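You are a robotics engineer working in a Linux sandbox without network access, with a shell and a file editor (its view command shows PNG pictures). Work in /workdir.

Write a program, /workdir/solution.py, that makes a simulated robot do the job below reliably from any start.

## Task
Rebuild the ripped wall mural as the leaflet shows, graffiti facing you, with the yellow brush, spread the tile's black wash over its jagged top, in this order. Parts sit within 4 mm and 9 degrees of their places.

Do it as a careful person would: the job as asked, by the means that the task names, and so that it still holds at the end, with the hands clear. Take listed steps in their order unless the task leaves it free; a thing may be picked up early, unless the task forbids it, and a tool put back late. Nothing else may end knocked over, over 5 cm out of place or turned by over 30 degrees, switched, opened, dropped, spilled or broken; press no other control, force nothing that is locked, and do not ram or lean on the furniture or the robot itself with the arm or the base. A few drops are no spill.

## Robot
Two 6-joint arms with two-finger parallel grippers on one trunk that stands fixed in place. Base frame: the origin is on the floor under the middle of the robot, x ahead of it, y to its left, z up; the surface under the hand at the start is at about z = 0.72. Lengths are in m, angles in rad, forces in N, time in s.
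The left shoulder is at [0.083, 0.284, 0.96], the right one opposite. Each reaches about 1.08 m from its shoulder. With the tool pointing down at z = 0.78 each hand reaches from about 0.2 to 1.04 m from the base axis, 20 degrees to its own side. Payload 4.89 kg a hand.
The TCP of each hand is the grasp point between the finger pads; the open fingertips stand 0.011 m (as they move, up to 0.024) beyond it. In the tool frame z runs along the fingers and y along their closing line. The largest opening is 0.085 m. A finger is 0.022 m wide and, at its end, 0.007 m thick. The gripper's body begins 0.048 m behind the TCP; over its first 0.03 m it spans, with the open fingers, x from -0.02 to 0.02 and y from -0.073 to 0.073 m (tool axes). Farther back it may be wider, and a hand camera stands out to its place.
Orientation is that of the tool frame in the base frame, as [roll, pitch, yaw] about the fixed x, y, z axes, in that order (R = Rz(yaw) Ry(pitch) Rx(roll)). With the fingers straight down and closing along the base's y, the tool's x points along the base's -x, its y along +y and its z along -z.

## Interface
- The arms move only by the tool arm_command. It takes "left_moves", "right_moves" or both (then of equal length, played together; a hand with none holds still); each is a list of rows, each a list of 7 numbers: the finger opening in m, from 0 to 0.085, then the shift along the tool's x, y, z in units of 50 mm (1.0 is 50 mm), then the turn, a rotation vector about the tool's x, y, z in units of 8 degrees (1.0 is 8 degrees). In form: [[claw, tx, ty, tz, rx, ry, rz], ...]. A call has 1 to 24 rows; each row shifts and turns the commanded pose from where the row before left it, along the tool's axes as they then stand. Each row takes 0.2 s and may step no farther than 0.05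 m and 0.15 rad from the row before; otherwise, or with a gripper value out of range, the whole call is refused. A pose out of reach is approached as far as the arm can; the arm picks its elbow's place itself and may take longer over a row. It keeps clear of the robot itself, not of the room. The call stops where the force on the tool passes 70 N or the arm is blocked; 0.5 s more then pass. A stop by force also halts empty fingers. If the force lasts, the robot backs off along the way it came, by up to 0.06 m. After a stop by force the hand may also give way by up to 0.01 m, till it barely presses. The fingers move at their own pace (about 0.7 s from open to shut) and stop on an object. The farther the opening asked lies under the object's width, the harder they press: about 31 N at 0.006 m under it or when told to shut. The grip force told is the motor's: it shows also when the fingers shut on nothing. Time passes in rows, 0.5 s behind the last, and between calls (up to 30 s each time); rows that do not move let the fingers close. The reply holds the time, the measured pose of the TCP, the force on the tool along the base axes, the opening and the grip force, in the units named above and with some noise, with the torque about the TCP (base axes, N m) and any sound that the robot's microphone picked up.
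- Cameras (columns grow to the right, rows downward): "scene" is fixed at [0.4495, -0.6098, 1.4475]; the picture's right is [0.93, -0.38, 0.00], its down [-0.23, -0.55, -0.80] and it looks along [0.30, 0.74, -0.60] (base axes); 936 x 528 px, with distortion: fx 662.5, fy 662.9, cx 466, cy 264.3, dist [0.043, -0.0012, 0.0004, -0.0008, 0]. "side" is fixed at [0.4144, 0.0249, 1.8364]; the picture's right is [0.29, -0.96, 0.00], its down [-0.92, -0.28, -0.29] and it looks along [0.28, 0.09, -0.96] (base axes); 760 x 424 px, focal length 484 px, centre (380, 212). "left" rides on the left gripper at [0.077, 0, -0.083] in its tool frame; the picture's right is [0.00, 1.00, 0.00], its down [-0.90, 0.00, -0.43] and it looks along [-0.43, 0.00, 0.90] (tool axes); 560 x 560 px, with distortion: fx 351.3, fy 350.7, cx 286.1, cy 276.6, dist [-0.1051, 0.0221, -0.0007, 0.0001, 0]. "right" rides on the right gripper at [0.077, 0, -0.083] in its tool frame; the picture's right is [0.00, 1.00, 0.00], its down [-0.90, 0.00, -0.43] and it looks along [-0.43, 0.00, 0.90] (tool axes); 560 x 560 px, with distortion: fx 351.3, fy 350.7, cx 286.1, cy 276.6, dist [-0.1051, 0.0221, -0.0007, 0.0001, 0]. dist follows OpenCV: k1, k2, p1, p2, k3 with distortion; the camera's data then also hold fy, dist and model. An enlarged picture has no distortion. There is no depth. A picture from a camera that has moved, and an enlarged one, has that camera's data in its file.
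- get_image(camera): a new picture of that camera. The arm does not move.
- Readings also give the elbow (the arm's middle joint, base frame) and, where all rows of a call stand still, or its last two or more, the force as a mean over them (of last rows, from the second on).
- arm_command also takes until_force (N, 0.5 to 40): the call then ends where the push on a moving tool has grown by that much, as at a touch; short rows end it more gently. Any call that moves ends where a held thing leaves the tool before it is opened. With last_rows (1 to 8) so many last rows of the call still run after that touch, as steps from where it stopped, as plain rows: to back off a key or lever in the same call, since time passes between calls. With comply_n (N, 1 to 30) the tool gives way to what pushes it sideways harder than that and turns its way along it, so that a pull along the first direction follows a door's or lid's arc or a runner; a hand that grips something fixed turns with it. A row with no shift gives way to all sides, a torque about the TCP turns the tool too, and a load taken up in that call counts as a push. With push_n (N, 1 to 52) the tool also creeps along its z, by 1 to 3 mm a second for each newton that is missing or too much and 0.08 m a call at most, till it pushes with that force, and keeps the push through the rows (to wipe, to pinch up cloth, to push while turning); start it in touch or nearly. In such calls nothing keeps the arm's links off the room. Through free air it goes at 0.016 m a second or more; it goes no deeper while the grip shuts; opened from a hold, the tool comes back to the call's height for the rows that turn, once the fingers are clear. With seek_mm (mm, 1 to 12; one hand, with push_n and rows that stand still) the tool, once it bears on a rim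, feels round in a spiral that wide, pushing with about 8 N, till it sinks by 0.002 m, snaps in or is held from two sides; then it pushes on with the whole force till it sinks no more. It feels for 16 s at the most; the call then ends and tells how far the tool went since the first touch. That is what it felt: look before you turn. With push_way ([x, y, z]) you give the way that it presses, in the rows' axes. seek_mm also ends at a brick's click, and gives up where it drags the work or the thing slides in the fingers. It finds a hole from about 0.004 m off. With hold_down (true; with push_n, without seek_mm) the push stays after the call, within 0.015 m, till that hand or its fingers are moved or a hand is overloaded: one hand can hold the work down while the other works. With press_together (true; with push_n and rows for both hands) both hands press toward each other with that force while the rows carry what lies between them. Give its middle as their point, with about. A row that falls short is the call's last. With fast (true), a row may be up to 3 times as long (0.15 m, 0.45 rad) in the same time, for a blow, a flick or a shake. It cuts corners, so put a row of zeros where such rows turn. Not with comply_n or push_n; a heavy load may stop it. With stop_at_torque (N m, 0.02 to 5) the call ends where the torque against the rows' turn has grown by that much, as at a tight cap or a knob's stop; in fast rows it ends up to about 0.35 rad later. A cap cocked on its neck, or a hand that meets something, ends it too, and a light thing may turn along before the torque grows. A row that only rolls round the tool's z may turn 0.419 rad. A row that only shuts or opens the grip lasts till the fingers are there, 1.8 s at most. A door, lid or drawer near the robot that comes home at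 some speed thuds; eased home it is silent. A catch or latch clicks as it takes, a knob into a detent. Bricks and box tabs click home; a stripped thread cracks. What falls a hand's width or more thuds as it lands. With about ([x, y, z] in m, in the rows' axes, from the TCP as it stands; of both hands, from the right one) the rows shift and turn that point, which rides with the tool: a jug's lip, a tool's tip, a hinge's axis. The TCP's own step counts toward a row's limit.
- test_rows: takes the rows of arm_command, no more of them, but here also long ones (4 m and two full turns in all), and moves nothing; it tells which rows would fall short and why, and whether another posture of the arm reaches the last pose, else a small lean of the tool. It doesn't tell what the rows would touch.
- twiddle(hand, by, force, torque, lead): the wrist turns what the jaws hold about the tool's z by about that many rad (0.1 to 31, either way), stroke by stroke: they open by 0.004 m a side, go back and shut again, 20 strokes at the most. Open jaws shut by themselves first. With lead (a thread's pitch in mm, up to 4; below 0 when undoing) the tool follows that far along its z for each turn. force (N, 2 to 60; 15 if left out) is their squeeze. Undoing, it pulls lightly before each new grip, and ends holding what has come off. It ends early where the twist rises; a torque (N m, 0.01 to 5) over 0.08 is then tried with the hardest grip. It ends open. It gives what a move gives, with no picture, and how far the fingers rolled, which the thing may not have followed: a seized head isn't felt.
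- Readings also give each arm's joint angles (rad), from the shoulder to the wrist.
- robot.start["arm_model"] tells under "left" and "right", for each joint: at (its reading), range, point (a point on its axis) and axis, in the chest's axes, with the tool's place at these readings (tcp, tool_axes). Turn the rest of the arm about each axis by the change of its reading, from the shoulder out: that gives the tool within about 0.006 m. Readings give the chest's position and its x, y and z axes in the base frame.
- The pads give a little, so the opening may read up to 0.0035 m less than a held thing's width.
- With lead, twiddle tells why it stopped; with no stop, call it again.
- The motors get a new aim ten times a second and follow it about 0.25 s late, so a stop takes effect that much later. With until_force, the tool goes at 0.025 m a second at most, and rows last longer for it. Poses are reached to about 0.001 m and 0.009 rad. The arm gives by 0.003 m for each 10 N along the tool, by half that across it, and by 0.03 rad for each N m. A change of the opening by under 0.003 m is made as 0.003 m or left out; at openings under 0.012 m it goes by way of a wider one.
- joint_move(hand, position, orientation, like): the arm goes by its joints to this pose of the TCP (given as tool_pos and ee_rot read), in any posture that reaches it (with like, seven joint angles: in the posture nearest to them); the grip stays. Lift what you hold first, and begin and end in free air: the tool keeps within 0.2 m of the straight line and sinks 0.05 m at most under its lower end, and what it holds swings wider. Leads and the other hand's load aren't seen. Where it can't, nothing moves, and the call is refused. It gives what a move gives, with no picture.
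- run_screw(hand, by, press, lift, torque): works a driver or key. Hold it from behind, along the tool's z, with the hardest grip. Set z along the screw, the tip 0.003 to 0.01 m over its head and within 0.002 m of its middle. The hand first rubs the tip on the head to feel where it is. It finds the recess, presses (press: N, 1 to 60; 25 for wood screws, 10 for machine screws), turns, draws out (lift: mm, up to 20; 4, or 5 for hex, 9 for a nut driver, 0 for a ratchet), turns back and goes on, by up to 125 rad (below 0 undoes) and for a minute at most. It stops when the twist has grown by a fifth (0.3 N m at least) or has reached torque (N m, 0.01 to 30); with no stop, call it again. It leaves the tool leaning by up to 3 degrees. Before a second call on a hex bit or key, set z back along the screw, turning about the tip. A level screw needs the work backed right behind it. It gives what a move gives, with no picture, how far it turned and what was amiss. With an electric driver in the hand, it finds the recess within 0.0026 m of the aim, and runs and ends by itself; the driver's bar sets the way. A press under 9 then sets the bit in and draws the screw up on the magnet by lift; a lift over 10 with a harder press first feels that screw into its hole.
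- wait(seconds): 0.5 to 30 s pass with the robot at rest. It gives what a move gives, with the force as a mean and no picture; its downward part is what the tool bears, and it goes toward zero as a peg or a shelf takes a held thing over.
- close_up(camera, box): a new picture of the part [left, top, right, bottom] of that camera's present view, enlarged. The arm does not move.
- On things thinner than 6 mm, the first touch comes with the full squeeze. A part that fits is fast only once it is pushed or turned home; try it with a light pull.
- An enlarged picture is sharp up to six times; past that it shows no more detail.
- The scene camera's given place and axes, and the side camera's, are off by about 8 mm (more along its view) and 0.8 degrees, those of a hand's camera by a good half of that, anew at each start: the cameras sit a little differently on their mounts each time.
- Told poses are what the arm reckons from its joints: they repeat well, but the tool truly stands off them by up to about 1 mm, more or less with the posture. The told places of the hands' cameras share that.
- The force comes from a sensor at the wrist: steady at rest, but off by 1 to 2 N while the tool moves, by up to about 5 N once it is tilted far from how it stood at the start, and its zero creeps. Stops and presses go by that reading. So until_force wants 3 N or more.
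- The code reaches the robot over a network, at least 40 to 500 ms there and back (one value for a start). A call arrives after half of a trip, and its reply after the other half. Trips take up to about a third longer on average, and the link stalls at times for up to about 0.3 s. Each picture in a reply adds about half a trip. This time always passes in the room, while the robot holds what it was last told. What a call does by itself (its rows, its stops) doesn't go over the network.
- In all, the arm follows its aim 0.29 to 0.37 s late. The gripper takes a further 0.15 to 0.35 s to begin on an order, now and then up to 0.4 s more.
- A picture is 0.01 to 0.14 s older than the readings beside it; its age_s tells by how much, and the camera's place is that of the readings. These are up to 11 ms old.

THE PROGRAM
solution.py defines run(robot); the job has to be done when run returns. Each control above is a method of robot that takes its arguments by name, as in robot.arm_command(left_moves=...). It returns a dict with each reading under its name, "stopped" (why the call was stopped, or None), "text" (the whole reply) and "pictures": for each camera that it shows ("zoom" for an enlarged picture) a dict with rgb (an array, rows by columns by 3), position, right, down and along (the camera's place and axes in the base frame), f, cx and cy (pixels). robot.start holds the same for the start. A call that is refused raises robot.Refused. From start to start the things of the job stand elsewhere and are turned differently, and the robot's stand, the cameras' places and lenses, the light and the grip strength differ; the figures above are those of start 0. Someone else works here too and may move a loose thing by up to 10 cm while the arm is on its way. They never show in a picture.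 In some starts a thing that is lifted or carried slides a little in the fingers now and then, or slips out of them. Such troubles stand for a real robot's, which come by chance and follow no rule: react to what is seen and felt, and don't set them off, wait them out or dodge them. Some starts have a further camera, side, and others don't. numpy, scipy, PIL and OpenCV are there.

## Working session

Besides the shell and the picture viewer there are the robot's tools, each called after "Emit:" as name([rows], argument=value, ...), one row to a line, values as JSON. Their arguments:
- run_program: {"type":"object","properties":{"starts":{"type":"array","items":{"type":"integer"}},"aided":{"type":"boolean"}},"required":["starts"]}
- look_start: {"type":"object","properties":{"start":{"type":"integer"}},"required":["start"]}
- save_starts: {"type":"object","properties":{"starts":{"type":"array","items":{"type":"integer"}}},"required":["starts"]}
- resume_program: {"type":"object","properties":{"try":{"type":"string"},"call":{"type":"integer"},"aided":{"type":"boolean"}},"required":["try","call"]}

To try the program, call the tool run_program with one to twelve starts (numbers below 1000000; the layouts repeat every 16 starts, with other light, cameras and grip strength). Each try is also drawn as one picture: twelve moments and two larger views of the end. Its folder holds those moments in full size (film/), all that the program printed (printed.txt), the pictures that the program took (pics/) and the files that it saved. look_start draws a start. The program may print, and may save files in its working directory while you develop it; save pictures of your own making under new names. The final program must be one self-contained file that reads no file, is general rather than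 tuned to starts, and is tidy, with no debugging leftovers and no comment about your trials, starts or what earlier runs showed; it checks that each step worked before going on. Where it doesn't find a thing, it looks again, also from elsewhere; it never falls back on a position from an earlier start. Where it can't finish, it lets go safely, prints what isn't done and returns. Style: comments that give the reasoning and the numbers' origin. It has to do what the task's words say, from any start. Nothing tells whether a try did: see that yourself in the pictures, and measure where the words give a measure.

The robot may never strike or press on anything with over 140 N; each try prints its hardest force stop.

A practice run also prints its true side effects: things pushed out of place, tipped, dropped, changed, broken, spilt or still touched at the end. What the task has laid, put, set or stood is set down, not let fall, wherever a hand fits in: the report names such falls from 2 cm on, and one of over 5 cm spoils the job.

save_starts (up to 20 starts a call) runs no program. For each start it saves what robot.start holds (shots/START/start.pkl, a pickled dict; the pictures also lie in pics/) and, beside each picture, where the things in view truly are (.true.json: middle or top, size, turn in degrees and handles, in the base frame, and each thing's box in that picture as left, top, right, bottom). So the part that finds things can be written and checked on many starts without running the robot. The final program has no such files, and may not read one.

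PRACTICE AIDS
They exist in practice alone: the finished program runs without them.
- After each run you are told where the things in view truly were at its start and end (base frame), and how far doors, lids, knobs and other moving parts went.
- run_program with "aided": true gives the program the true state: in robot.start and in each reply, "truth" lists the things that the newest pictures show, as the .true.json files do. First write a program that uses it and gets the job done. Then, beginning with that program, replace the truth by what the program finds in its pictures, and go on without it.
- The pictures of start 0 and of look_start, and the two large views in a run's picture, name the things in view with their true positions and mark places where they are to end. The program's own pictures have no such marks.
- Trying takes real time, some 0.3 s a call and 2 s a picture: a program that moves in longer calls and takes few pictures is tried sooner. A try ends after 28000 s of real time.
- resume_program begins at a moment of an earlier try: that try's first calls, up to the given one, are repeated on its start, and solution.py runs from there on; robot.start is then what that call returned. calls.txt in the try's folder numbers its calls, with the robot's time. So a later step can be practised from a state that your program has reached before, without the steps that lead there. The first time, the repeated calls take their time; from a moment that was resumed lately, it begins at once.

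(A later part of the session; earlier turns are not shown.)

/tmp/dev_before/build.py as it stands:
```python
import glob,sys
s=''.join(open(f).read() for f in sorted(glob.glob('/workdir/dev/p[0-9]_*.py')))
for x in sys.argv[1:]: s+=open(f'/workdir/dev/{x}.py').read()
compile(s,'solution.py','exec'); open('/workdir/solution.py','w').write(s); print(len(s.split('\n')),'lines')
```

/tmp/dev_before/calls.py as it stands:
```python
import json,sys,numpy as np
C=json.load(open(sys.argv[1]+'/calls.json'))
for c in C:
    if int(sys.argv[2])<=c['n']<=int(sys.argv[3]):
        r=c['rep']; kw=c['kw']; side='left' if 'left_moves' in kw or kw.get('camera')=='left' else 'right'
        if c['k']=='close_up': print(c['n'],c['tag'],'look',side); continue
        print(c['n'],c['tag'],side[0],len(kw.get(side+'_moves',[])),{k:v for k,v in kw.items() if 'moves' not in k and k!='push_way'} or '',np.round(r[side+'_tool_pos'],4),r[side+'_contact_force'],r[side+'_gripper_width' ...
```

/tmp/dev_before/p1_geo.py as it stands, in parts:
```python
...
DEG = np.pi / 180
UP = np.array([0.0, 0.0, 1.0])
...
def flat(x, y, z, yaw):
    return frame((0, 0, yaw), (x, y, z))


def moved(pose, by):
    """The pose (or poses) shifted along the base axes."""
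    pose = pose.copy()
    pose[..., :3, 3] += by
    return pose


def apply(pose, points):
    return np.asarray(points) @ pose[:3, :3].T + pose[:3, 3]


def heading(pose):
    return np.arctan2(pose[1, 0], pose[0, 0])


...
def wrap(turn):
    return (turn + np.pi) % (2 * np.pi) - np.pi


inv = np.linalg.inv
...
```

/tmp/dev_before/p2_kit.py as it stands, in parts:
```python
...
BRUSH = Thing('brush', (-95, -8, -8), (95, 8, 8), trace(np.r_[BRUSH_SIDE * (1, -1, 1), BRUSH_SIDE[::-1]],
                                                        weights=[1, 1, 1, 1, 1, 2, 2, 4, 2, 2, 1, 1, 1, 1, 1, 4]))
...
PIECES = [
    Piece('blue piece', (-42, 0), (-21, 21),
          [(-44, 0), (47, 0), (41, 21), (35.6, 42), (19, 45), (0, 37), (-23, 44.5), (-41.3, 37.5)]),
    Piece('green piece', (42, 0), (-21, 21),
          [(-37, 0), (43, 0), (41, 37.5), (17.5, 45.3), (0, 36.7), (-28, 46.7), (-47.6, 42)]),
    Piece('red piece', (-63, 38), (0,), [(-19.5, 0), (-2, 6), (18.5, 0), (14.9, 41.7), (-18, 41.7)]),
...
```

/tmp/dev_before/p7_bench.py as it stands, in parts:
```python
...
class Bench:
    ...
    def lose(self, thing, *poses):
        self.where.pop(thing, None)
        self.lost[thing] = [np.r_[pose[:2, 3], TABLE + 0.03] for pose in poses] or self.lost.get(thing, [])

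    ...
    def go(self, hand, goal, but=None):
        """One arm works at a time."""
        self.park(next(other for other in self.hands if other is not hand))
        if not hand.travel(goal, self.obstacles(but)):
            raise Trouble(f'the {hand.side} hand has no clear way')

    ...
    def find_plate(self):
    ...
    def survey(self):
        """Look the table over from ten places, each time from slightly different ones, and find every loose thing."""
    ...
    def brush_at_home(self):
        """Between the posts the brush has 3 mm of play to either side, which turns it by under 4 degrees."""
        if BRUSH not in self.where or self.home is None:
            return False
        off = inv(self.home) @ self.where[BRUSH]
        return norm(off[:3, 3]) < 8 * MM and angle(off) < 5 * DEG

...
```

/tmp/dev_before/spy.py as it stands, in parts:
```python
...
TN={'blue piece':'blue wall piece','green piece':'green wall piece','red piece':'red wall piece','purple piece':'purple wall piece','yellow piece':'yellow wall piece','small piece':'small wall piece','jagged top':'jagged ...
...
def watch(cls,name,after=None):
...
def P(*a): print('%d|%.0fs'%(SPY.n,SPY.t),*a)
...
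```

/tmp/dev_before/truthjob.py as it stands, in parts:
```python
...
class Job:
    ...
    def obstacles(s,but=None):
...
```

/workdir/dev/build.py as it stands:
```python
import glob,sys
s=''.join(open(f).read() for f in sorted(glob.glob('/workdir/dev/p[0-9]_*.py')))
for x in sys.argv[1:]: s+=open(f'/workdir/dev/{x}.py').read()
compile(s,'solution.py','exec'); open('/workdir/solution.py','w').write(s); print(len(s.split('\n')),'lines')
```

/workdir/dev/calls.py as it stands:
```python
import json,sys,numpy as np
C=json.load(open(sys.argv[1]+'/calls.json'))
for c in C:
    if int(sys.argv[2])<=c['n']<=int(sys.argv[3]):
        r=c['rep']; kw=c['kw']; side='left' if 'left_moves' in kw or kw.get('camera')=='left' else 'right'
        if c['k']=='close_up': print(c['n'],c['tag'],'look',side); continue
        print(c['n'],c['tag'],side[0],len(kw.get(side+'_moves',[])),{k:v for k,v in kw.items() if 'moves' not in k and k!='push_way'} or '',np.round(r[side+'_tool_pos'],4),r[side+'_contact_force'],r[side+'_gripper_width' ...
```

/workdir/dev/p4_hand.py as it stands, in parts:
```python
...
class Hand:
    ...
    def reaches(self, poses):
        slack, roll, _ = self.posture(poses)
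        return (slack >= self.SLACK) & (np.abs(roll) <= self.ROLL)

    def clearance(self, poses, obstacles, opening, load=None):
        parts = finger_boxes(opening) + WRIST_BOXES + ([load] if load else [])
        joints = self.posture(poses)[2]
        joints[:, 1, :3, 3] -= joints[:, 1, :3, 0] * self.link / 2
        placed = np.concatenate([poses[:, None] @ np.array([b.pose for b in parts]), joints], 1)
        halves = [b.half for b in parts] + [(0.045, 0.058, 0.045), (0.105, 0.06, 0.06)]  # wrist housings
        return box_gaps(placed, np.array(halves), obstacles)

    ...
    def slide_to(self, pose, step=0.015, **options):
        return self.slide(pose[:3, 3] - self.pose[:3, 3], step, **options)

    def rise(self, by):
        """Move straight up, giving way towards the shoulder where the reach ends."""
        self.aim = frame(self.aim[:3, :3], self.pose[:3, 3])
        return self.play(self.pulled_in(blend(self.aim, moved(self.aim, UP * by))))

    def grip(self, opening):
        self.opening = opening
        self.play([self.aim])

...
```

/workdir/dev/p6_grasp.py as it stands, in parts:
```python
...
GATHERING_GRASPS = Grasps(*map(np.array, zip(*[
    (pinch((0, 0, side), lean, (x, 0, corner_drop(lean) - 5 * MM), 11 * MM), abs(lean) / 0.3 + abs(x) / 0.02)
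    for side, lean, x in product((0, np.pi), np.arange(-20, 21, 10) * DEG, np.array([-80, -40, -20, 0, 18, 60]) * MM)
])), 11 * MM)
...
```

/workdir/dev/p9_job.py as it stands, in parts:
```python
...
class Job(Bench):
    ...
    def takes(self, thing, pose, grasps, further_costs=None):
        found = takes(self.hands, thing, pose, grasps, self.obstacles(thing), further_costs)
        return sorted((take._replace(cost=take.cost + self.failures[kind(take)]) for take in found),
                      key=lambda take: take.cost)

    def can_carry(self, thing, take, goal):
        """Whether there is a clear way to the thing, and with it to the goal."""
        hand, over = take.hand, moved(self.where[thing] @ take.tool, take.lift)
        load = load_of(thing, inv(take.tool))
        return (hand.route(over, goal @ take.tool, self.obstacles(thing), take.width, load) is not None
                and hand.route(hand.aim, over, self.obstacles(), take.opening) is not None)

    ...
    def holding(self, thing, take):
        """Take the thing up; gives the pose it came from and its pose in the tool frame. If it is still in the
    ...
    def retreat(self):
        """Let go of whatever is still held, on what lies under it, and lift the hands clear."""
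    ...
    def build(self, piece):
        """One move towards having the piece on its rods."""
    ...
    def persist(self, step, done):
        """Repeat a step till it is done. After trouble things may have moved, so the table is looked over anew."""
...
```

View /workdir/dev/tops.png

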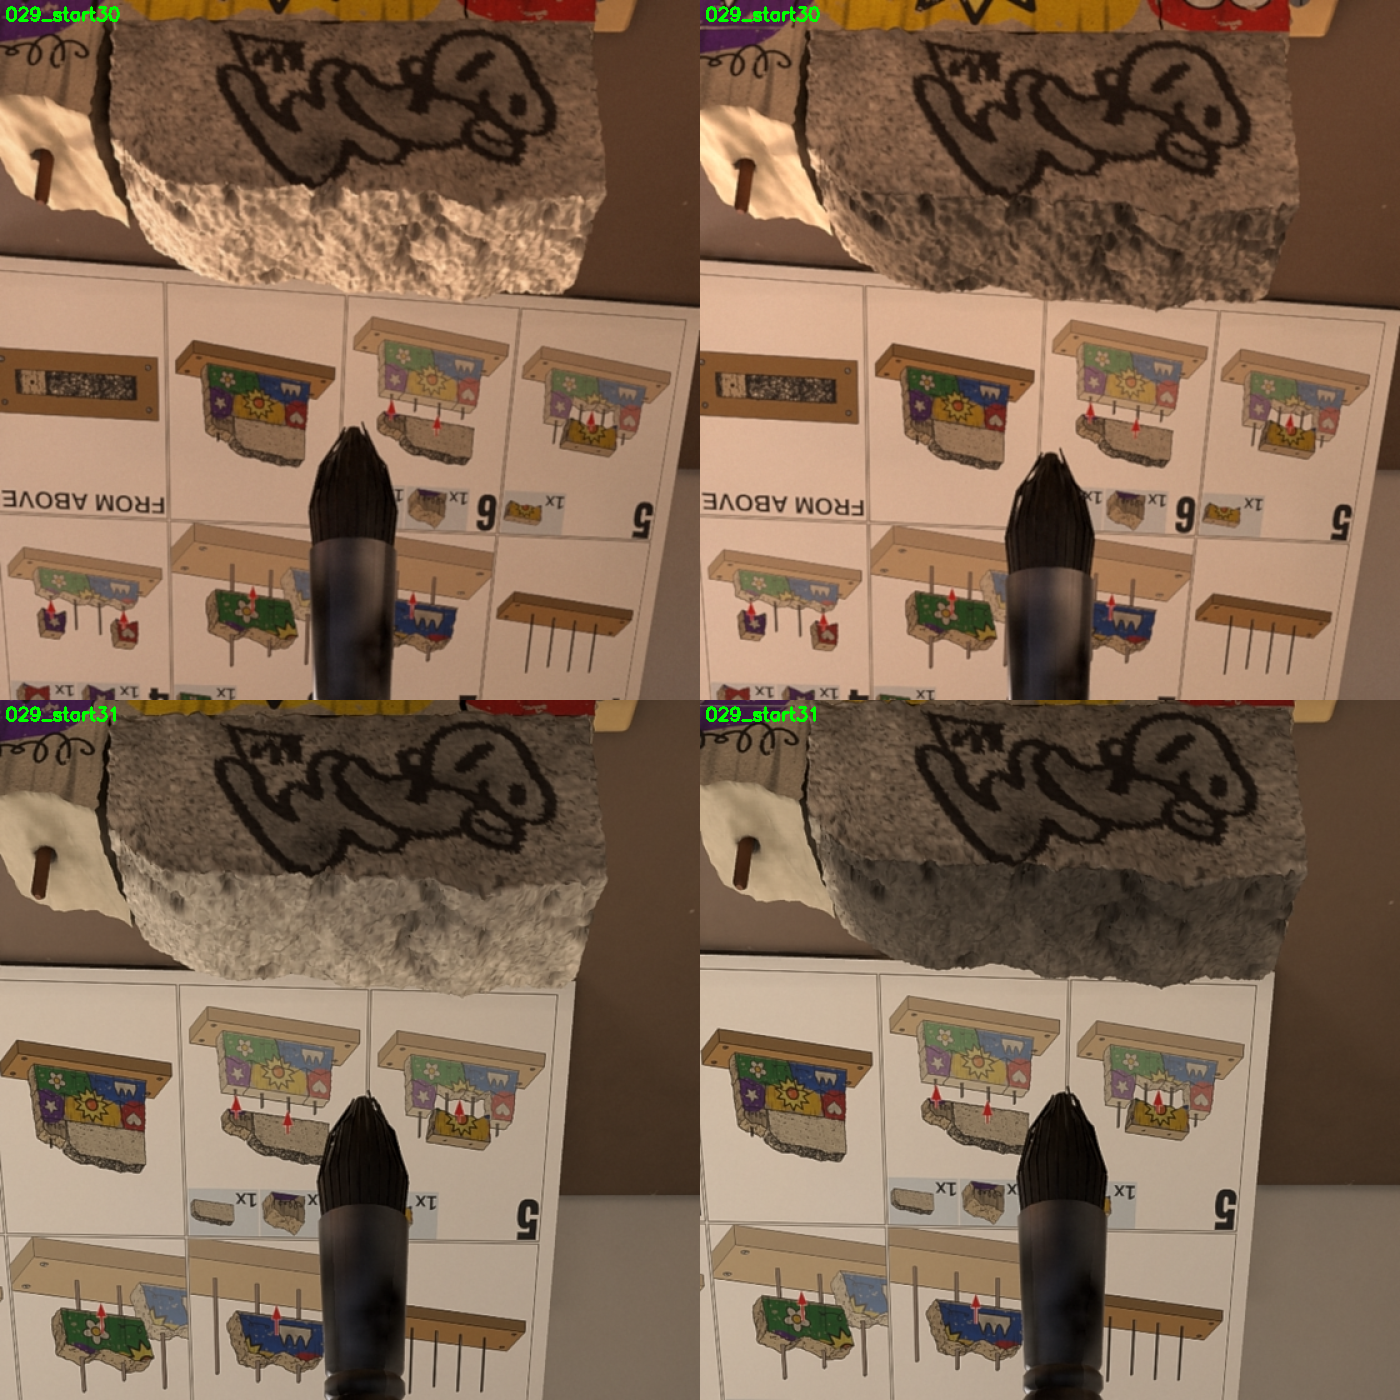

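```bash
cd /workdir && python3 dev/build.py spy ex_brush
```

```text
1962 lines
```

Emit:
run_program(starts=[10,13,4,8], aided=true)

```text
start 10: the program ran to its end; ended at 1114 s after 634 calls; force stops 0; side effects: none; picture: runs/030_start10/film.png
truly, at the start (base frame, m): blue wall piece middle [0.872, 0.128, 0.743], turned 83.0 degrees; green wall piece middle [0.716, 0.248, 0.744], turned -82.0 degrees; red wall piece middle [0.644, 0.17, 0.741], turned -36.0 degrees; purple wall piece middle [0.795, 0.254, 0.741], turned 2.0 degrees; yellow wall piece middle [0.642, 0.394, 0.741], turned -81.0 degrees; small wall piece middle [0.717, -0.16, 0.736], turned 25.0 degrees; jagged wall top middle [0.612, 0.277, 0.748], turned 28.0 degrees; yellow brush middle [0.635, -0.001, 0.744], turned -90.0 degrees; brush rest middle [0.635, 0.009, 0.732], turned -90.0 degrees; wash tile middle [0.6, -0.2, 0.724], turned -87.0 degrees; mould plate middle [0.66, -0.342, 0.75], turned -90.0 degrees; mould plate middle [0.66, -0.386, 0.75], turned -90.0 degrees
truly, at the end (base frame, m): blue wall piece middle [0.769, 0.111, 0.763], turned -90.0 degrees; green wall piece middle [0.769, 0.031, 0.764], turned -90.0 degrees; red wall piece middle [0.769, 0.135, 0.799], turned -90.0 degrees; purple wall piece middle [0.769, 0.008, 0.799], turned -90.0 degrees; yellow wall piece middle [0.769, 0.071, 0.799], turned -90.0 degrees; small wall piece middle [0.769, 0.008, 0.836], turned -90.0 degrees; jagged wall top middle [0.769, 0.091, 0.848], turned 90.0 degrees; yellow brush middle [0.632, 0.0, 0.744], turned -92.0 degrees; mould plate middle [0.66, -0.518, 0.75], turned -90.0 degrees; mould plate middle [0.66, -0.474, 0.75], turned -90.0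 degrees; mould plate middle [0.66, -0.43, 0.75], turned -90.0 degrees; mould plate middle [0.66, -0.386, 0.75], turned -90.0 degrees; plate holder middle [0.66, -0.43, 0.727], turned -90.0 degrees; mould plate middle [0.66, -0.342, 0.75], turned -90.0 degrees
 l c0.0 lean-0 hover [2.4 -0.1 0.0|-0.1] n5 mount n7 | h 1 [0.9 0.1 0.0|0.0]
272|527s DROP brush 0.1 [0.639 0.002 0.824] -> [0.636, 0.002, 0.744] -92.0 81 [0.733, 0.755]
the brush is not in the fingers any more; looking again
300|571s survey 26 cpu 4 170 tile[-1.4 -0.5 4.0|-179.8] brushtilt 81/0 d [1. 1. 0.]
314|595s DROP brush 0.25 [0.656 0.023 0.858] -> [0.669, 0.032, 0.74] -102.0 47 [0.712, 0.768]
the brush is not in the fingers any more; looking again
341|635s survey 25 cpu 4 172 tile[-1.1 -0.5 4.0|-179.7] brushNone
the brush, its rest or the tile was not found; looking again
368|677s survey 26 cpu 6 174 tile[-1.5 -0.4 4.0|-179.8] brushtilt 47/0 d [1. 6. 4.]
368|677s GATHER ('left', np.float64(1.1), array([-0.  ,  0.  ,  0.02]))
384|704s brush tilt 45/0 d [ 0. -1.  8.] off home [-6.2 -0.2 -8. ]
the brush does not show on its rest; looking again
407|737s survey 22 cpu 2 162 tile[-1.0 -0.3 4.0|-179.8] brushtilt 45/0 d [-1. -0.  8.]
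407|737s GATHER ('left', np.float64(1.1), array([-0.  ,  0.  ,  0.02]))
423|764s brush tilt 45/0 d [1. 1. 0.] off home [-0.3 -0.9  0. ]
    433 ['paint'] ['heard: thud']
435|783s DROP brush 0.18 [0.645 0.01  0.836] -> [0.626, 0.014, 0.747] -99.0 153 [0.729, 0.765]
the brush is not in the fingers any more; looking again
463|827s survey 26 cpu 5 191 tile[-1.3 -0.1 4.0|-179.7] brushtilt 153/0 d [2. 2. 3.]
463|827s GATHER ('left', np.float64(0.0), array([-0.  ,  0.  ,  0.02]))
480|858s brush tilt 153/0 d [1. 1. 0.] off home [-2.2 -0.5  0. ]
492|878s DROP brush 0.35 [0.668 0.031 0.881] -> [0.704, 0.043, 0.727] -99.0 48 [0.713, 0.74]
the brush is not in the fingers any more; looking again
521|924s survey 27 cpu 6 183 tile[-1.2 -0.5 4.0|-179.7] brushtilt 48/0 d [ 0.  1. -1.]
521|924s GATHER ('left', np.float64(5.0), array([0.062, 0.   , 0.021]))
537|952s brush tilt 45/0 d [1. 1. 0.] off home [3.9 0.4 0. ]
549|970s DROP brush 0.05 [ 0.634 -0.006  0.815] -> [0.634, -0.003, 0.744] -91.0 45 [0.73, 0.758]
the brush is not in the fingers any more; looking again
578|1016s survey 27 cpu 4 179 tile[-1.2 -0.6 4.0|-179.8] brushtilt 45/0 d [1. 1. 0.]
597|1050s brush tilt 45/0 d [ 0. -0.  0.] off home [ 2.2 -1.5  0. ]
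597|1050s GATHER ('left', np.float64(0.0), array([-0.  ,  0.  ,  0.02]))
616|1084s brush tilt 45/0 d [0. 2. 0.] off home [-2.  0.  0.]
616|1084s GATHER ('left', np.float64(0.0), array([-0.  ,  0.  ,  0.02]))
632|1108s brush tilt 45/0 d [-0.  0.  0.] off home [-0.9 -0.3  0. ]
The mural is rebuilt and its top is washed.
634|1114s end

start 13: the program ran to its end; ended at 1470 s after 714 calls; force stops 0; side effects: none; picture: runs/030_start13/film.png
truly, at the start (base frame, m): blue wall piece middle [0.86, -0.188, 0.743], turned -60.0 degrees; green wall piece middle [0.736, 0.241, 0.744], turned -74.0 degrees; red wall piece middle [0.858, 0.014, 0.741], turned 51.0 degrees; purple wall piece middle [0.834, 0.307, 0.741], turned 8.0 degrees; yellow wall piece middle [0.992, 0.394, 0.741], turned 12.0 degrees; small wall piece middle [0.783, -0.206, 0.736], turned -10.0 degrees; jagged wall top middle [0.624, 0.258, 0.748], turned -46.0 degrees; yellow brush middle [0.624, 0.051, 0.744], turned -99.0 degrees; wash tile middle [0.6, -0.25, 0.724], turned -87.0 degrees; mould plate middle [0.66, -0.392, 0.75], turned -90.0 degrees; brush rest middle [0.625, 0.061, 0.732], turned -99.0 degrees
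truly, at the end (base frame, m): blue wall piece middle [0.771, 0.061, 0.763], turned -90.0 degrees; green wall piece middle [0.77, -0.021, 0.764], turned -90.0 degrees; red wall piece middle [0.771, 0.084, 0.799], turned -90.0 degrees; purple wall piece middle [0.77, -0.043, 0.799], turned -90.0 degrees; yellow wall piece middle [0.771, 0.02, 0.799], turned -90.0 degrees; small wall piece middle [0.771, -0.041, 0.836], turned -90.0 degrees; jagged wall top middle [0.771, 0.04, 0.848], turned 90.0 degrees; yellow brush middle [0.626, 0.05, 0.744], turned -98.0 degrees; mould plate middle [0.66, -0.48, 0.75], turned -90.0 degrees; mould plate middle [0.66, -0.524, 0.75], turned -90.0 degrees; mould plate middle [0.66, -0.436, 0.75], turned -90.0 degrees; mould plate middle [0.66, -0.568, 0.75], turned -90.0 degrees; mould plate middle [0.66, -0.392, 0.75], turned -90.0 degrees; plate holder middle [0.66, -0.48, 0.727], turned -90.0 degrees
 lean50 FERRY [0.69 0.22] w34
346|770s jagged l c0.0 lean-0 hover [-1.0 0.5 0.0|-0.4] n5 mount n7 | h 1 [0.1 -0.6 0.0|-0.2]
358|792s DROP brush 0.1 [0.631 0.049 0.825] -> [0.621, 0.043, 0.746] -94.0 9 [0.733, 0.759]
the brush is not in the fingers any more; looking again
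388|846s survey 28 cpu 4 198 tile[-1.0 0.4 4.0|-179.9] brushtilt 9/0 d [-1. -1.  2.]
402|872s DROP brush 0.25 [0.647 0.045 0.86 ] -> [0.669, 0.056, 0.727] -102.0 57 [0.714, 0.74]
the brush is not in the fingers any more; looking again
431|924s survey 27 cpu 6 184 tile[-1.1 0.9 4.0|-179.9] brushtilt 57/0 d [-1.  1. -1.]
431|924s GATHER ('left', np.float64(5.5), array([-0.085,  0.   ,  0.022]))
   STOP 442 ['paint'] stopped in row 1 (left hand): the held thing left the tool; the commanded pose is now the measured one
the brush is not in the fingers any more; looking again
474|1008s survey 31 cpu 6 177 tile[-1.1 0.2 4.0|-179.8] brushtilt 31/0 d [0. 2. 3.]
474|1008s GATHER ('left', np.float64(0.0), array([-0.  ,  0.  ,  0.02]))
490|1039s brush tilt 27/0 d [-0.  0.  0.] off home [0.6 0.5 0. ]
    500 ['paint'] ['heard: thud']
502|1062s DROP brush 0.18 [0.638 0.049 0.837] -> [0.641, 0.049, 0.75] -103.0 46 [0.737, 0.763]
the brush is not in the fingers any more; looking again
533|1119s survey 29 cpu 6 173 tile[-1.0 0.5 4.0|-180.0] brushtilt 46/0 d [-2.  0.  6.]
533|1119s GATHER ('left', np.float64(0.0), array([-0.  ,  0.  ,  0.02]))
549|1150s brush tilt 45/0 d [-0.  1.  0.] off home [0.8 0.9 0. ]
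561|1173s DROP brush 0.35 [0.664 0.05  0.884] -> [0.683, 0.058, 0.727] -108.0 27 [0.713, 0.74]
the brush is not in the fingers any more; looking again
594|1233s survey 31 cpu 6 175 tile[-0.7 0.8 4.0|-179.8] brushtilt 27/0 d [-0. -0. -1.]
594|1233s GATHER ('left', np.float64(3.1), array([0.02 , 0.   , 0.021]))
611|1268s brush tilt 27/0 d [-0.  1.  0.] off home [1.4 0.8 0. ]
623|1290s DROP brush 0.05 [0.626 0.048 0.813] -> [0.626, 0.056, 0.744] -98.0 27 [0.731, 0.756]
the brush is not in the fingers any more; looking again
656|1351s survey 31 cpu 4 172 tile[-1.0 0.4 4.0|-179.8] brushtilt 27/0 d [-1.  1.  0.]
678|1398s brush tilt 27/0 d [0. 1. 0.] off home [-5.8  0.2  0. ]
678|1398s GATHER ('left', np.float64(0.0), array([-0.  ,  0.  ,  0.02]))
696|1434s brush tilt 27/0 d [-1.  0.  0.] off home [-0.3  0.3  0. ]
696|1434s GATHER ('left', np.float64(0.0), array([-0.  ,  0.  ,  0.02]))
712|1462s brush tilt 27/0 d [-1.  0.  0.] off home [-0.2  0.3  0. ]
The mural is rebuilt and its top is washed.
714|1470s end

start 4: the program ran to its end; ended at 1303 s after 588 calls; force stops 0; side effects: none; picture: runs/030_start4/film.png
truly, at the start (base frame, m): blue wall piece middle [0.914, -0.064, 0.743], turned 96.0 degrees; green wall piece middle [0.777, 0.207, 0.744], turned -76.0 degrees; red wall piece middle [0.817, -0.175, 0.741], turned 60.0 degrees; purple wall piece middle [0.863, 0.202, 0.741], turned -110.0 degrees; yellow wall piece middle [0.613, 0.165, 0.741], turned -66.0 degrees; small wall piece middle [0.919, -0.201, 0.736], turned 180.0 degrees; jagged wall top middle [0.735, 0.376, 0.748], turned 48.0 degrees; yellow brush middle [0.66, -0.079, 0.744], turned -120.0 degrees; brush rest middle [0.664, -0.071, 0.732], turned -120.0 degrees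; wash tile middle [0.65, -0.25, 0.724], turned -87.0 degrees; mould plate middle [0.71, -0.392, 0.75], turned -90.0 degrees; mould plate middle [0.71, -0.436, 0.75], turned -90.0 degrees
truly, at the end (base frame, m): blue wall piece middle [0.82, 0.061, 0.763], turned -90.0 degrees; green wall piece middle [0.82, -0.02, 0.764], turned -90.0 degrees; red wall piece middle [0.82, 0.084, 0.799], turned -90.0 degrees; purple wall piece middle [0.82, -0.042, 0.799], turned -90.0 degrees; yellow wall piece middle [0.82, 0.02, 0.799], turned -90.0 degrees; small wall piece middle [0.82, -0.041, 0.836], turned -91.0 degrees; jagged wall top middle [0.821, 0.041, 0.848], turned 90.0 degrees; yellow brush middle [0.66, -0.081, 0.744], turned -120.0 degrees; mould plate middle [0.71, -0.48, 0.75], turned -90.0 degrees; mould plate middle [0.71, -0.524, 0.75], turned -90.0 degrees; mould plate middle [0.71, -0.436, 0.75], turned -90.0 degrees; mould plate middle [0.71, -0.568, 0.75], turned -90.0 degrees
n9 mount n7 | h 0 [0.9 -0.5 0.0|-0.0]
192|474s yellow l c0.0 lean-0 hover [-1.3 0.7 0.0|-0.2] n5 mount n7 | h 1 [-0.6 -0.4 0.0|-0.0]
215|527s small r c0.6 lean-0 hover [0.3 0.1 0.0|-0.5] n9 mount n7 | h 0 [0.9 -0.4 0.0|1.0]
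the jagged top is not where it was seen; looking again
253|618s survey 32 cpu 9 172 jagged[0.0 0.7 0.0|0.3] tile[0.0 0.2 4.0|-179.8] brush[0.5 -0.3 0.0|-0.1]
272|661s jagged l c0.0 lean-0 hover [0.9 0.6 0.0|0.1] n5 mount n7 | h 2 [1.3 -1.4 0.0|-0.0]
287|691s DROP brush 0.1 [ 0.666 -0.072  0.826] -> [0.662, -0.076, 0.744] -122.0 42 [0.731, 0.757]
the brush is not in the fingers any more; looking again
317|750s survey 28 cpu 4 204 tile[-0.6 -0.1 4.0|-179.6] brushtilt 42/0 d [1. 0. 0.]
332|781s DROP brush 0.25 [ 0.691 -0.048  0.864] -> [0.664, 0.067, 0.727] -178.0 177 [0.716, 0.737]
the brush is not in the fingers any more; looking again
362|837s survey 28 cpu 5 201 tile[-0.9 -0.1 4.0|-179.8] brushtilt 177/0 d [ 2. -1. -1.]
362|837s GATHER ('left', np.float64(0.0), array([-0.  ,  0.  ,  0.02]))
379|876s brush tilt 171/0 d [-0.  0.  0.] off home [-0.1  1.1  0. ]
394|907s DROP brush 0.18 [ 0.676 -0.066  0.838] -> [0.576, 0.189, 0.727] -177.0 92 [0.716, 0.737]
the brush is not in the fingers any more; looking again
424|967s survey 28 cpu 6 177 tile[0.3 0.4 4.0|-179.7] brushtilt 70/0 d [-0. -1. -1.]
424|967s GATHER ('left', np.float64(0.0), array([-0.  ,  0.  ,  0.02]))
441|1006s brush tilt 63/0 d [ 0. -0.  0.] off home [-0.1  0.2  0. ]
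454|1034s DROP brush 0.35 [ 0.706 -0.037  0.888] -> [0.734, -0.028, 0.737] -126.0 130 [0.715, 0.759]
the brush is not in the fingers any more; looking again
481|1085s survey 25 cpu 6 195 tile[-0.8 -0.0 4.0|-179.7] brushtilt 130/0 d [-1. -2.  1.]
481|1085s GATHER ('left', np.float64(1.6), array([ 0.005, -0.   ,  0.022]))
497|1118s brush tilt 135/0 d [0. 0. 0.] off home [0.3 0.3 0. ]
509|1142s DROP brush 0.05 [ 0.662 -0.08   0.814] -> [0.66, -0.077, 0.744] -118.0 162 [0.732, 0.756]
the brush is not in the fingers any more; looking again
538|1199s survey 27 cpu 4 212 tile[-0.7 -0.1 4.0|-179.9] brushtilt 162/0 d [0. 0. 0.]
554|1230s brush tilt 171/0 d [1. 1. 0.] off home [-3.6 -1.3  0. ]
554|1230s GATHER ('left', np.float64(0.0), array([-0.  ,  0.  ,  0.02]))
570|1264s brush tilt 171/0 d [1. 1. 0.] off home [0.4 0.2 0. ]
570|1264s GATHER ('left', np.float64(0.0), array([-0.  ,  0.  ,  0.02]))
586|1295s brush tilt 171/0 d [0. 0. 0.] off home [ 1.7 -0.2  0. ]
The mural is rebuilt and its top is washed.
588|1302s end

start 8: the program ran to its end; ended at 1134 s after 563 calls; force stops 0; side effects: wash brush on the floor; picture: runs/030_start8/film.png
truly, at the start (base frame, m): blue wall piece middle [0.896, -0.243, 0.743], turned -122.0 degrees; green wall piece middle [0.777, 0.261, 0.744], turned -81.0 degrees; red wall piece middle [0.795, -0.112, 0.741], turned -135.0 degrees; purple wall piece middle [0.643, 0.238, 0.741], turned -173.0 degrees; yellow wall piece middle [0.851, 0.419, 0.741], turned -48.0 degrees; small wall piece middle [0.745, -0.251, 0.736], turned 126.0 degrees; jagged wall top middle [0.847, 0.251, 0.748], turned -104.0 degrees; yellow brush middle [0.714, 0.094, 0.744], turned -76.0 degrees; wash tile middle [0.65, -0.2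, 0.724], turned -87.0 degrees; mould plate middle [0.71, -0.342, 0.75], turned -90.0 degrees; mould plate middle [0.71, -0.386, 0.75], turned -90.0 degrees; mould plate middle [0.71, -0.43, 0.75], turned -90.0 degrees; plate holder middle [0.71, -0.43, 0.727], turned -90.0 degrees; mould plate middle [0.71, -0.474, 0.75], turned -90.0 degrees; brush rest middle [0.712, 0.103, 0.732], turned -76.0 degrees; mould side middle [0.826, -0.43, 0.756], turned -90.0 degrees
truly, at the end (base frame, m): blue wall piece middle [0.819, 0.11, 0.763], turned -90.0 degrees; green wall piece middle [0.82, 0.03, 0.764], turned -90.0 degrees; red wall piece middle [0.82, 0.134, 0.799], turned -90.0 degrees; purple wall piece middle [0.821, 0.008, 0.799], turned -90.0 degrees; yellow wall piece middle [0.82, 0.071, 0.799], turned -90.0 degrees; small wall piece middle [0.82, 0.008, 0.836], turned -90.0 degrees; jagged wall top middle [0.82, 0.09, 0.848], turned 90.0 degrees; yellow brush middle [0.086, -0.331, 0.007], turned 38.0 degrees; mould plate middle [0.71, -0.518, 0.75], turned -90.0 degrees; mould plate middle [0.71, -0.474, 0.75], turned -90.0 degrees; mould plate middle [0.71, -0.43, 0.75], turned -90.0 degrees
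n10 hover [-0.3 -0.4 0.0|0.9] n8 mount n7 | h 1 [-1.2 0.1 0.0|0.3]
98|233s green l c2.5 lean-0 hover [-0.9 -0.8 0.0|0.4] n6 mount n8 | h 0 [-0.6 -0.6 0.0|-0.7]
117|271s red l c0.0 lean-0 hover [0.0 -1.2 0.0|0.6] n5 mount n7 | h 0 [0.0 -1.0 0.0|0.3]
136|313s purple l c0.0 lean-0 hover [1.4 0.1 0.0|0.8] n5 mount n7 | h 1 [0.4 -1.4 0.0|0.3]
155|353s yellow l c0.0 lean-0 hover [-0.8 -0.9 0.0|0.2] n5 mount n7 | h 0 [-1.1 -0.7 0.0|0.3]
179|406s small r c0.6 lean-0 hover [0.3 -0.0 0.0|-0.7] n9 mount n8 | h 0 [-0.6 -0.4 0.0|0.3]
202|455s jagged l c0.0 lean-0 hover [0.2 0.4 0.0|0.1] n8 mount n8 | h 0 [-0.2 -0.8 0.0|0.3]
    213 ['paint'] ['heard: thud']
214|476s DROP brush 0.1 [0.718 0.093 0.825] -> [0.086, -0.331, 0.007] 38.0 36 [-0.008, 0.021]
the brush is not in the fingers any more; looking again
242|528s survey 26 cpu 4 194 tile[-1.1 0.8 4.0|90.3] brushNone
the brush, its rest or the tile was not found; looking again
272|585s survey 30 cpu 4 191 tile[-1.6 0.3 4.0|90.5] brushNone
the brush, its rest or the tile was not found; looking again
295|623s survey 22 cpu 4 204 tile[-1.5 0.1 4.0|90.4] brushNone
the brush, its rest or the tile was not found; looking again
322|677s survey 27 cpu 4 199 tile[-1.3 0.4 4.0|90.4] brushNone
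the brush, its rest or the tile was not found; looking again
354|740s survey 31 cpu 4 203 tile[-1.6 0.4 4.0|90.5] brushNone
the brush, its rest or the tile was not found; looking again
377|777s survey 22 cpu 3 195 tile[-1.2 0.2 4.0|90.3] brushNone
the brush, its rest or the tile was not found; looking again
399|820s survey 22 cpu 3 194 tile[-1.1 0.5 4.0|90.5] brushNone
the brush, its rest or the tile was not found; looking again
428|876s survey 29 cpu 4 217 tile[-1.4 0.6 4.0|90.5] brushNone
the brush, its rest or the tile was not found; looking again
451|912s survey 22 cpu 4 202 tile[-1.2 0.1 4.0|90.2] brushNone
the brush, its rest or the tile was not found; looking again
480|972s survey 29 cpu 4 186 tile[-0.8 0.4 4.0|90.6] brushNone
the brush, its rest or the tile was not found; looking again
512|1038s survey 31 cpu 5 222 tile[-1.3 0.6 4.0|90.5] brushNone
the brush, its rest or the tile was not found; looking again
537|1079s survey 24 cpu 4 197 tile[-1.3 -0.0 4.0|90.3] brushNone
the brush, its rest or the tile was not found; looking again
562|1128s survey 25 cpu 3 179 tile[-0.9 0.4 4.0|90.5] brushNone
the brush, its rest or the tile was not found; looking again
Gave up, as fourteen attempts were not enough. Not done: the wash.
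563|1134s end
```

```bash
cd /workdir && cat > dev/ex_shove.py <<'E'


# ==== experiment: leave the brush against the plate
def work(self):
    self.find_plate()
    for piece in PIECES: self.persist(lambda: self.build(piece), lambda: piece in self.built)
    self.painter.done=True
    for x,y,yaw in [(0.0,-0.053,0),(0.06,-0.056,2),(-0.05,-0.053,180),(0.128,-0.03,90)]:
        if abs(wrap(heading(self.home)-heading(self.base)))>np.pi/2: yaw+=180
        goal=self.base@flat(x,y,0.012,yaw*DEG)
        take=next((t for t in self.takes(BRUSH,self.where[BRUSH],GATHERING_GRASPS) if t.hand.reaches((goal@t.tool)[None])[0] and t.hand.clearance((goal@t.tool)[None],self.obstacles(BRUSH),t.width+0.008)[0]>0.002 and self.can_carry(BRUSH,t,moved(goal,UP*0.1))),None)
        if take is None: P('no way to place',x,y,yaw); continue
        with self.holding(BRUSH,take) as (_,held):
            h=take.hand; self.go(h,moved(goal,UP*0.1)@inv(held)); h.slide_to(goal@inv(held),0.005,until_force=5)
            h.grip(h.width+0.008); h.load=None; h.rise(0.1)
        self.retreat(); self.lose(BRUSH,goal)
        SPY.get_image(camera='scene'); t=SPY.truth[TN['brush']]
        P('LEFT',x,y,yaw,'->',(apply(inv(self.base),t['centre'])*1000).round(),t['yaw'],t['foot_top_z'])
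        self.survey()
        self.persist(self.paint, self.brush_at_home)
Job.work=work
watch(Job,'gathering',lambda s,a,r,n,c:'shove' in ' '.join(SPY.stack) or P('GATHER',r and (r.hand.side,round(float(r.cost),1),r.tool[:3,3].round(3))))
E
python3 dev/build.py spy ex_shove
```

```text
1954 lines
```

Emit:
run_program(starts=[2,15], aided=true)

```text
start 2: the program ran to its end; ended at 529 s after 257 calls; force stops 0; side effects: none; picture: runs/031_start2/film.png
truly, at the start (base frame, m): blue wall piece middle [0.925, -0.197, 0.743], turned -94.0 degrees; green wall piece middle [0.785, 0.237, 0.744], turned -111.0 degrees; red wall piece middle [0.623, 0.145, 0.741], turned -174.0 degrees; purple wall piece middle [0.876, 0.182, 0.741], turned -147.0 degrees; yellow wall piece middle [0.89, 0.352, 0.741], turned 37.0 degrees; small wall piece middle [0.922, 0.076, 0.736], turned -65.0 degrees; jagged wall top middle [0.66, 0.279, 0.748], turned -128.0 degrees; yellow brush middle [0.661, -0.052, 0.744], turned -53.0 degrees; wash tile middle [0.65, -0.25, 0.724], turned -87.0 degrees; brush rest middle [0.655, -0.045, 0.732], turned -53.0 degrees
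truly, at the end (base frame, m): blue wall piece middle [0.82, 0.06, 0.763], turned -90.0 degrees; green wall piece middle [0.82, -0.021, 0.764], turned -90.0 degrees; red wall piece middle [0.82, 0.084, 0.799], turned -90.0 degrees; purple wall piece middle [0.819, -0.042, 0.799], turned -90.0 degrees; yellow wall piece middle [0.819, 0.021, 0.799], turned -90.0 degrees; small wall piece middle [0.819, -0.041, 0.836], turned -90.0 degrees; jagged wall top middle [0.819, 0.041, 0.848], turned 90.0 degrees; yellow brush middle [0.66, -0.05, 0.744], turned -53.0 degrees; mould plate middle [0.71, -0.48, 0.75], turned -90.0 degrees; mould plate middle [0.71, -0.524, 0.75], turned -90.0 degrees; mould plate middle [0.71, -0.436, 0.75], turned -90.0 degrees; mould plate middle [0.71, -0.568, 0.75], turned -90.0 degrees
29|68s cal True [0.8193 0.0209] -90.05 [[-4.6, -0.4, 2.3], [-7.1, 4.2, 1.0]] 26 cpu 1
62|133s survey 33 cpu 17 183 blue[-1.2 -1.3 0.0|0.5] green[-0.8 -0.8 0.0|0.3] red[-0.1 -0.7 0.0|-0.1] purple[0.4 -0.6 0.0|0.1] yellow[-0.2 0.4 0.0|-0.4] small[-0.4 -0.7 0.0|-0.4] jagged[1.9 1.4 0.0|-0.3] tile[-1.5 -0.2 4.0|90.4] brush[0.5 -0.3 0.0|-0.4]
82|178s blue r c2.6 lean10 hover [-1.0 -0.1 0.0|0.3] n6 mount n7 | h 1 [-1.5 -0.7 0.0|-0.0]
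102|222s green r c1.6 lean40 hover [-1.2 -0.5 0.0|0.3] n5 mount n8 | h 0 [-1.9 -0.8 0.0|-0.0]
122|265s red l c0.0 lean-0 hover [-0.7 -1.1 0.0|-0.0] n6 mount n7 | h 0 [-0.3 -0.7 0.0|-0.0]
141|303s purple l c0.0 lean-0 hover [-0.6 -1.3 0.0|0.6] n5 mount n7 | h 0 [0.1 0.2 -1.0|-0.0]
160|343s yellow l c0.0 lean-0 hover [0.1 0.5 0.0|-0.5] n5 mount n7 | h 1 [-0.4 0.3 0.0|-0.0]
180|382s small l c2.5 lean10 hover [-0.0 0.1 0.0|0.6] n6 mount n7 | h 0 [0.1 0.2 0.0|-0.0]
199|418s jagged l c0.0 lean-0 hover [0.9 1.2 0.0|-0.5] n5 mount n7 | h 1 [0.5 0.3 0.0|-0.0]
199|418s no way to place 0.0 -0.053 0
199|418s no way to place 0.06 -0.056 2
199|418s no way to place -0.05 -0.053 180
212|442s LEFT 0.128 -0.03 90 -> [128. -32. -13.] 0.0 [0.716, 0.737]
239|490s survey 27 cpu 7 179 tile[-1.0 -0.0 4.0|90.2] brush[1.4 0.2 1.0|0.3]
239|490s GATHER ('left', 2.6, array([-0.042,  0.   ,  0.021]))
255|523s brush [0.3 0.2 0.0|-0.5] off home [-1.1  0.1  0. ]
The mural is rebuilt and its top is washed.
257|529s end

start 15: the program ran to its end; ended at 554 s after 226 calls; force stops 0; side effects: none; picture: runs/031_start15/film.png
truly, at the start (base frame, m): blue wall piece middle [0.873, -0.088, 0.743], turned 35.0 degrees; green wall piece middle [0.809, 0.356, 0.744], turned -114.0 degrees; red wall piece middle [0.778, -0.181, 0.741], turned -131.0 degrees; purple wall piece middle [1.033, 0.316, 0.741], turned -42.0 degrees; yellow wall piece middle [0.696, 0.168, 0.741], turned -84.0 degrees; small wall piece middle [0.78, -0.088, 0.736], turned 74.0 degrees; jagged wall top middle [0.663, 0.275, 0.748], turned 23.0 degrees; yellow brush middle [0.629, 0.08, 0.744], turned -93.0 degrees; wash tile middle [0.65, -0.15, 0.724], turned -87.0 degrees; mould plate middle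 [0.71, -0.292, 0.75], turned -90.0 degrees; mould plate middle [0.71, -0.336, 0.75], turned -90.0 degrees; brush rest middle [0.63, 0.09, 0.732], turned -93.0 degrees; mould plate middle [0.71, -0.38, 0.75], turned -90.0 degrees; plate holder middle [0.71, -0.38, 0.727], turned -90.0 degrees
truly, at the end (base frame, m): blue wall piece middle [0.82, 0.161, 0.763], turned -90.0 degrees; green wall piece middle [0.82, 0.08, 0.764], turned -90.0 degrees; red wall piece middle [0.82, 0.184, 0.799], turned -90.0 degrees; purple wall piece middle [0.82, 0.057, 0.799], turned -90.0 degrees; yellow wall piece middle [0.82, 0.12, 0.799], turned -90.0 degrees; small wall piece middle [0.819, 0.059, 0.836], turned -90.0 degrees; jagged wall top middle [0.82, 0.14, 0.848], turned 89.0 degrees; yellow brush middle [0.628, 0.07, 0.744], turned -93.0 degrees; mould plate middle [0.71, -0.468, 0.75], turned -90.0 degrees; mould plate middle [0.71, -0.424, 0.75], turned -90.0 degrees
28|78s cal True [0.82   0.1203] -90.16 [[-1.1, 2.3, 3.2], [3.4, -1.3, 6.4]] 25 cpu 1
62|158s survey 34 cpu 18 184 blue[-0.9 -0.1 0.0|0.6] green[-0.4 -0.1 0.0|-0.2] red[-0.0 -0.1 0.0|0.4] purple[0.3 -0.8 0.0|-0.5] yellow[-1.0 -0.4 0.0|-0.6] small[0.4 0.4 0.0|1.0] jagged[-1.3 -0.7 0.0|-0.3] tile[-0.0 0.6 4.0|90.2] brush[-0.1 0.6 0.0|0.1]
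91|231s blue l c1.6 lean40 hover [1.8 0.3 0.0|0.2] n6 mount n16 | h 2 [0.1 0.1 0.0|-0.2]
112|284s green l c1.8 lean20 hover [-1.7 -0.3 0.0|-0.1] n6 mount n8 | h 1 [-0.3 -0.1 0.0|-0.2]
134|339s red r c1.0 lean30 hover [-0.8 -0.4 0.0|0.1] n8 mount n7 | h 0 [0.3 0.1 0.0|-0.2]
156|392s purple l c0.7 lean20 hover [0.3 1.2 0.0|-0.4] n8 mount n7 | h 1 [-0.3 -0.2 0.0|-0.2]
175|437s yellow l c0.2 lean-0 hover [-1.5 0.4 0.0|-0.6] n5 mount n7 | h 1 [-0.8 -0.0 0.0|-0.2]
196|486s small l c0.6 lean-0 hover [1.6 -0.4 0.0|-0.9] n6 mount n8 | h 0 [0.7 0.8 0.0|-0.2]
215|528s jagged l c0.0 lean-0 hover [-0.9 -1.1 0.0|-0.4] n5 mount n7 | h 2 [0.1 0.0 0.0|0.8]
215|528s no way to place 0.0 -0.053 0
215|528s no way to place 0.06 -0.056 2
215|528s no way to place -0.05 -0.053 180
   STOP 222 [] stopped in row 5 (left hand): the held thing left the tool; the commanded pose is now the measured one
Gave up, as the brush is not in the fingers any more. Not done: laying the brush back.
226|554s end
```

```bash
cd /workdir && python3 dev/calls.py runs/031_start15 216 226; cat > dev/ex_shove.py <<'E'


# ==== experiment: leave the brush against the plate
def work(self):
    self.find_plate(); self.survey()
    def place():
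        global PLACED
        opts=[(0.0,-0.053,0),(0.03,-0.054,1),(-0.03,-0.053,0),(0.06,-0.053,0),(-0.06,-0.053,0)]
        for x,y,yaw in opts:
            if abs(wrap(heading(self.home)-heading(self.base)))>np.pi/2: yaw+=180
            goal=self.base@flat(x,y,0.012,yaw*DEG)
            take=next((t for t in self.takes(BRUSH,self.where[BRUSH],GATHERING_GRASPS) if t.hand.reaches((goal@t.tool)[None])[0] and t.hand.clearance((goal@t.tool)[None],self.obstacles(BRUSH),t.width+0.008)[0]>0.002 and self.can_carry(BRUSH,t,moved(goal,UP*0.1))),None)
            if take is None: P('no way to place',x,y,yaw); continue
            with self.holding(BRUSH,take) as (_,held):
                h=take.hand; self.go(h,moved(goal,UP*0.1)@inv(held)); h.slide_to(goal@inv(held),0.005,until_force=5)
                h.grip(h.width+0.008); h.load=None; h.rise(0.1)
            self.retreat(); self.lose(BRUSH,goal)
            SPY.get_image(camera='scene'); t=SPY.truth[TN['brush']]
            P('LEFT',x,y,yaw,'->',(apply(inv(self.base),t['centre'])*1000).round(),t['yaw'],t['foot_top_z'])
            self.survey(); break
        PLACED=True
    self.persist(place, lambda: PLACED)
    for piece in PIECES: self.persist(lambda: self.build(piece), lambda: piece in self.built)
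    self.persist(self.paint, lambda: self.painter.done and self.brush_at_home())
PLACED=False
Job.work=work
watch(Job,'gathering',lambda s,a,r,n,c:'shove' in ' '.join(SPY.stack) or P('GATHER',r and (r.hand.side,round(float(r.cost),1),r.tool[:3,3].round(3))))
E
python3 dev/build.py spy ex_shove
```

```text
216 close_in:brush l 9  [0.6302 0.0851 0.8362] [0.5, 0.2, 0.8] 0.0289 0.1 
217 close_in:brush look left
218 close_in:brush l 1  [0.63   0.0827 0.8186] [0.4, -0.8, 0.6] 0.0289 0.1 
219 close_in:brush l 11 {'until_force': 6} [0.6304 0.0827 0.7664] [0.1, -0.6, 0.0] 0.0289 0.1 
220 close_in:brush look left
221  l 1  [0.6302 0.0827 0.7654] [0.3, -0.3, 0.6] 0.0133 25.3 
222  l 5  [0.63   0.0827 0.8367] [0.6, -0.1, 0.2] 0.0031 0.3 stopped in row 5 (left hand): the held thing left the tool; 
223  l 1  [0.63   0.0826 0.8365] [0.7, -0.3, 0.6] 0.0031 0.1 
224 retreat l 9  [0.6301 0.0822 1.    ] [0.2, 0.1, 0.3] 0.0031 0.0 
225  l 23  [0.4217 0.4197 1.0829] [0.4, -0.1, 0.3] 0.0031 0.2 
226  r 0 {'seconds': 1} [ 0.419  -0.4999  1.0797] [-0.2, 0.2, -0.2] 0.0525 0.1 
1959 lines
```

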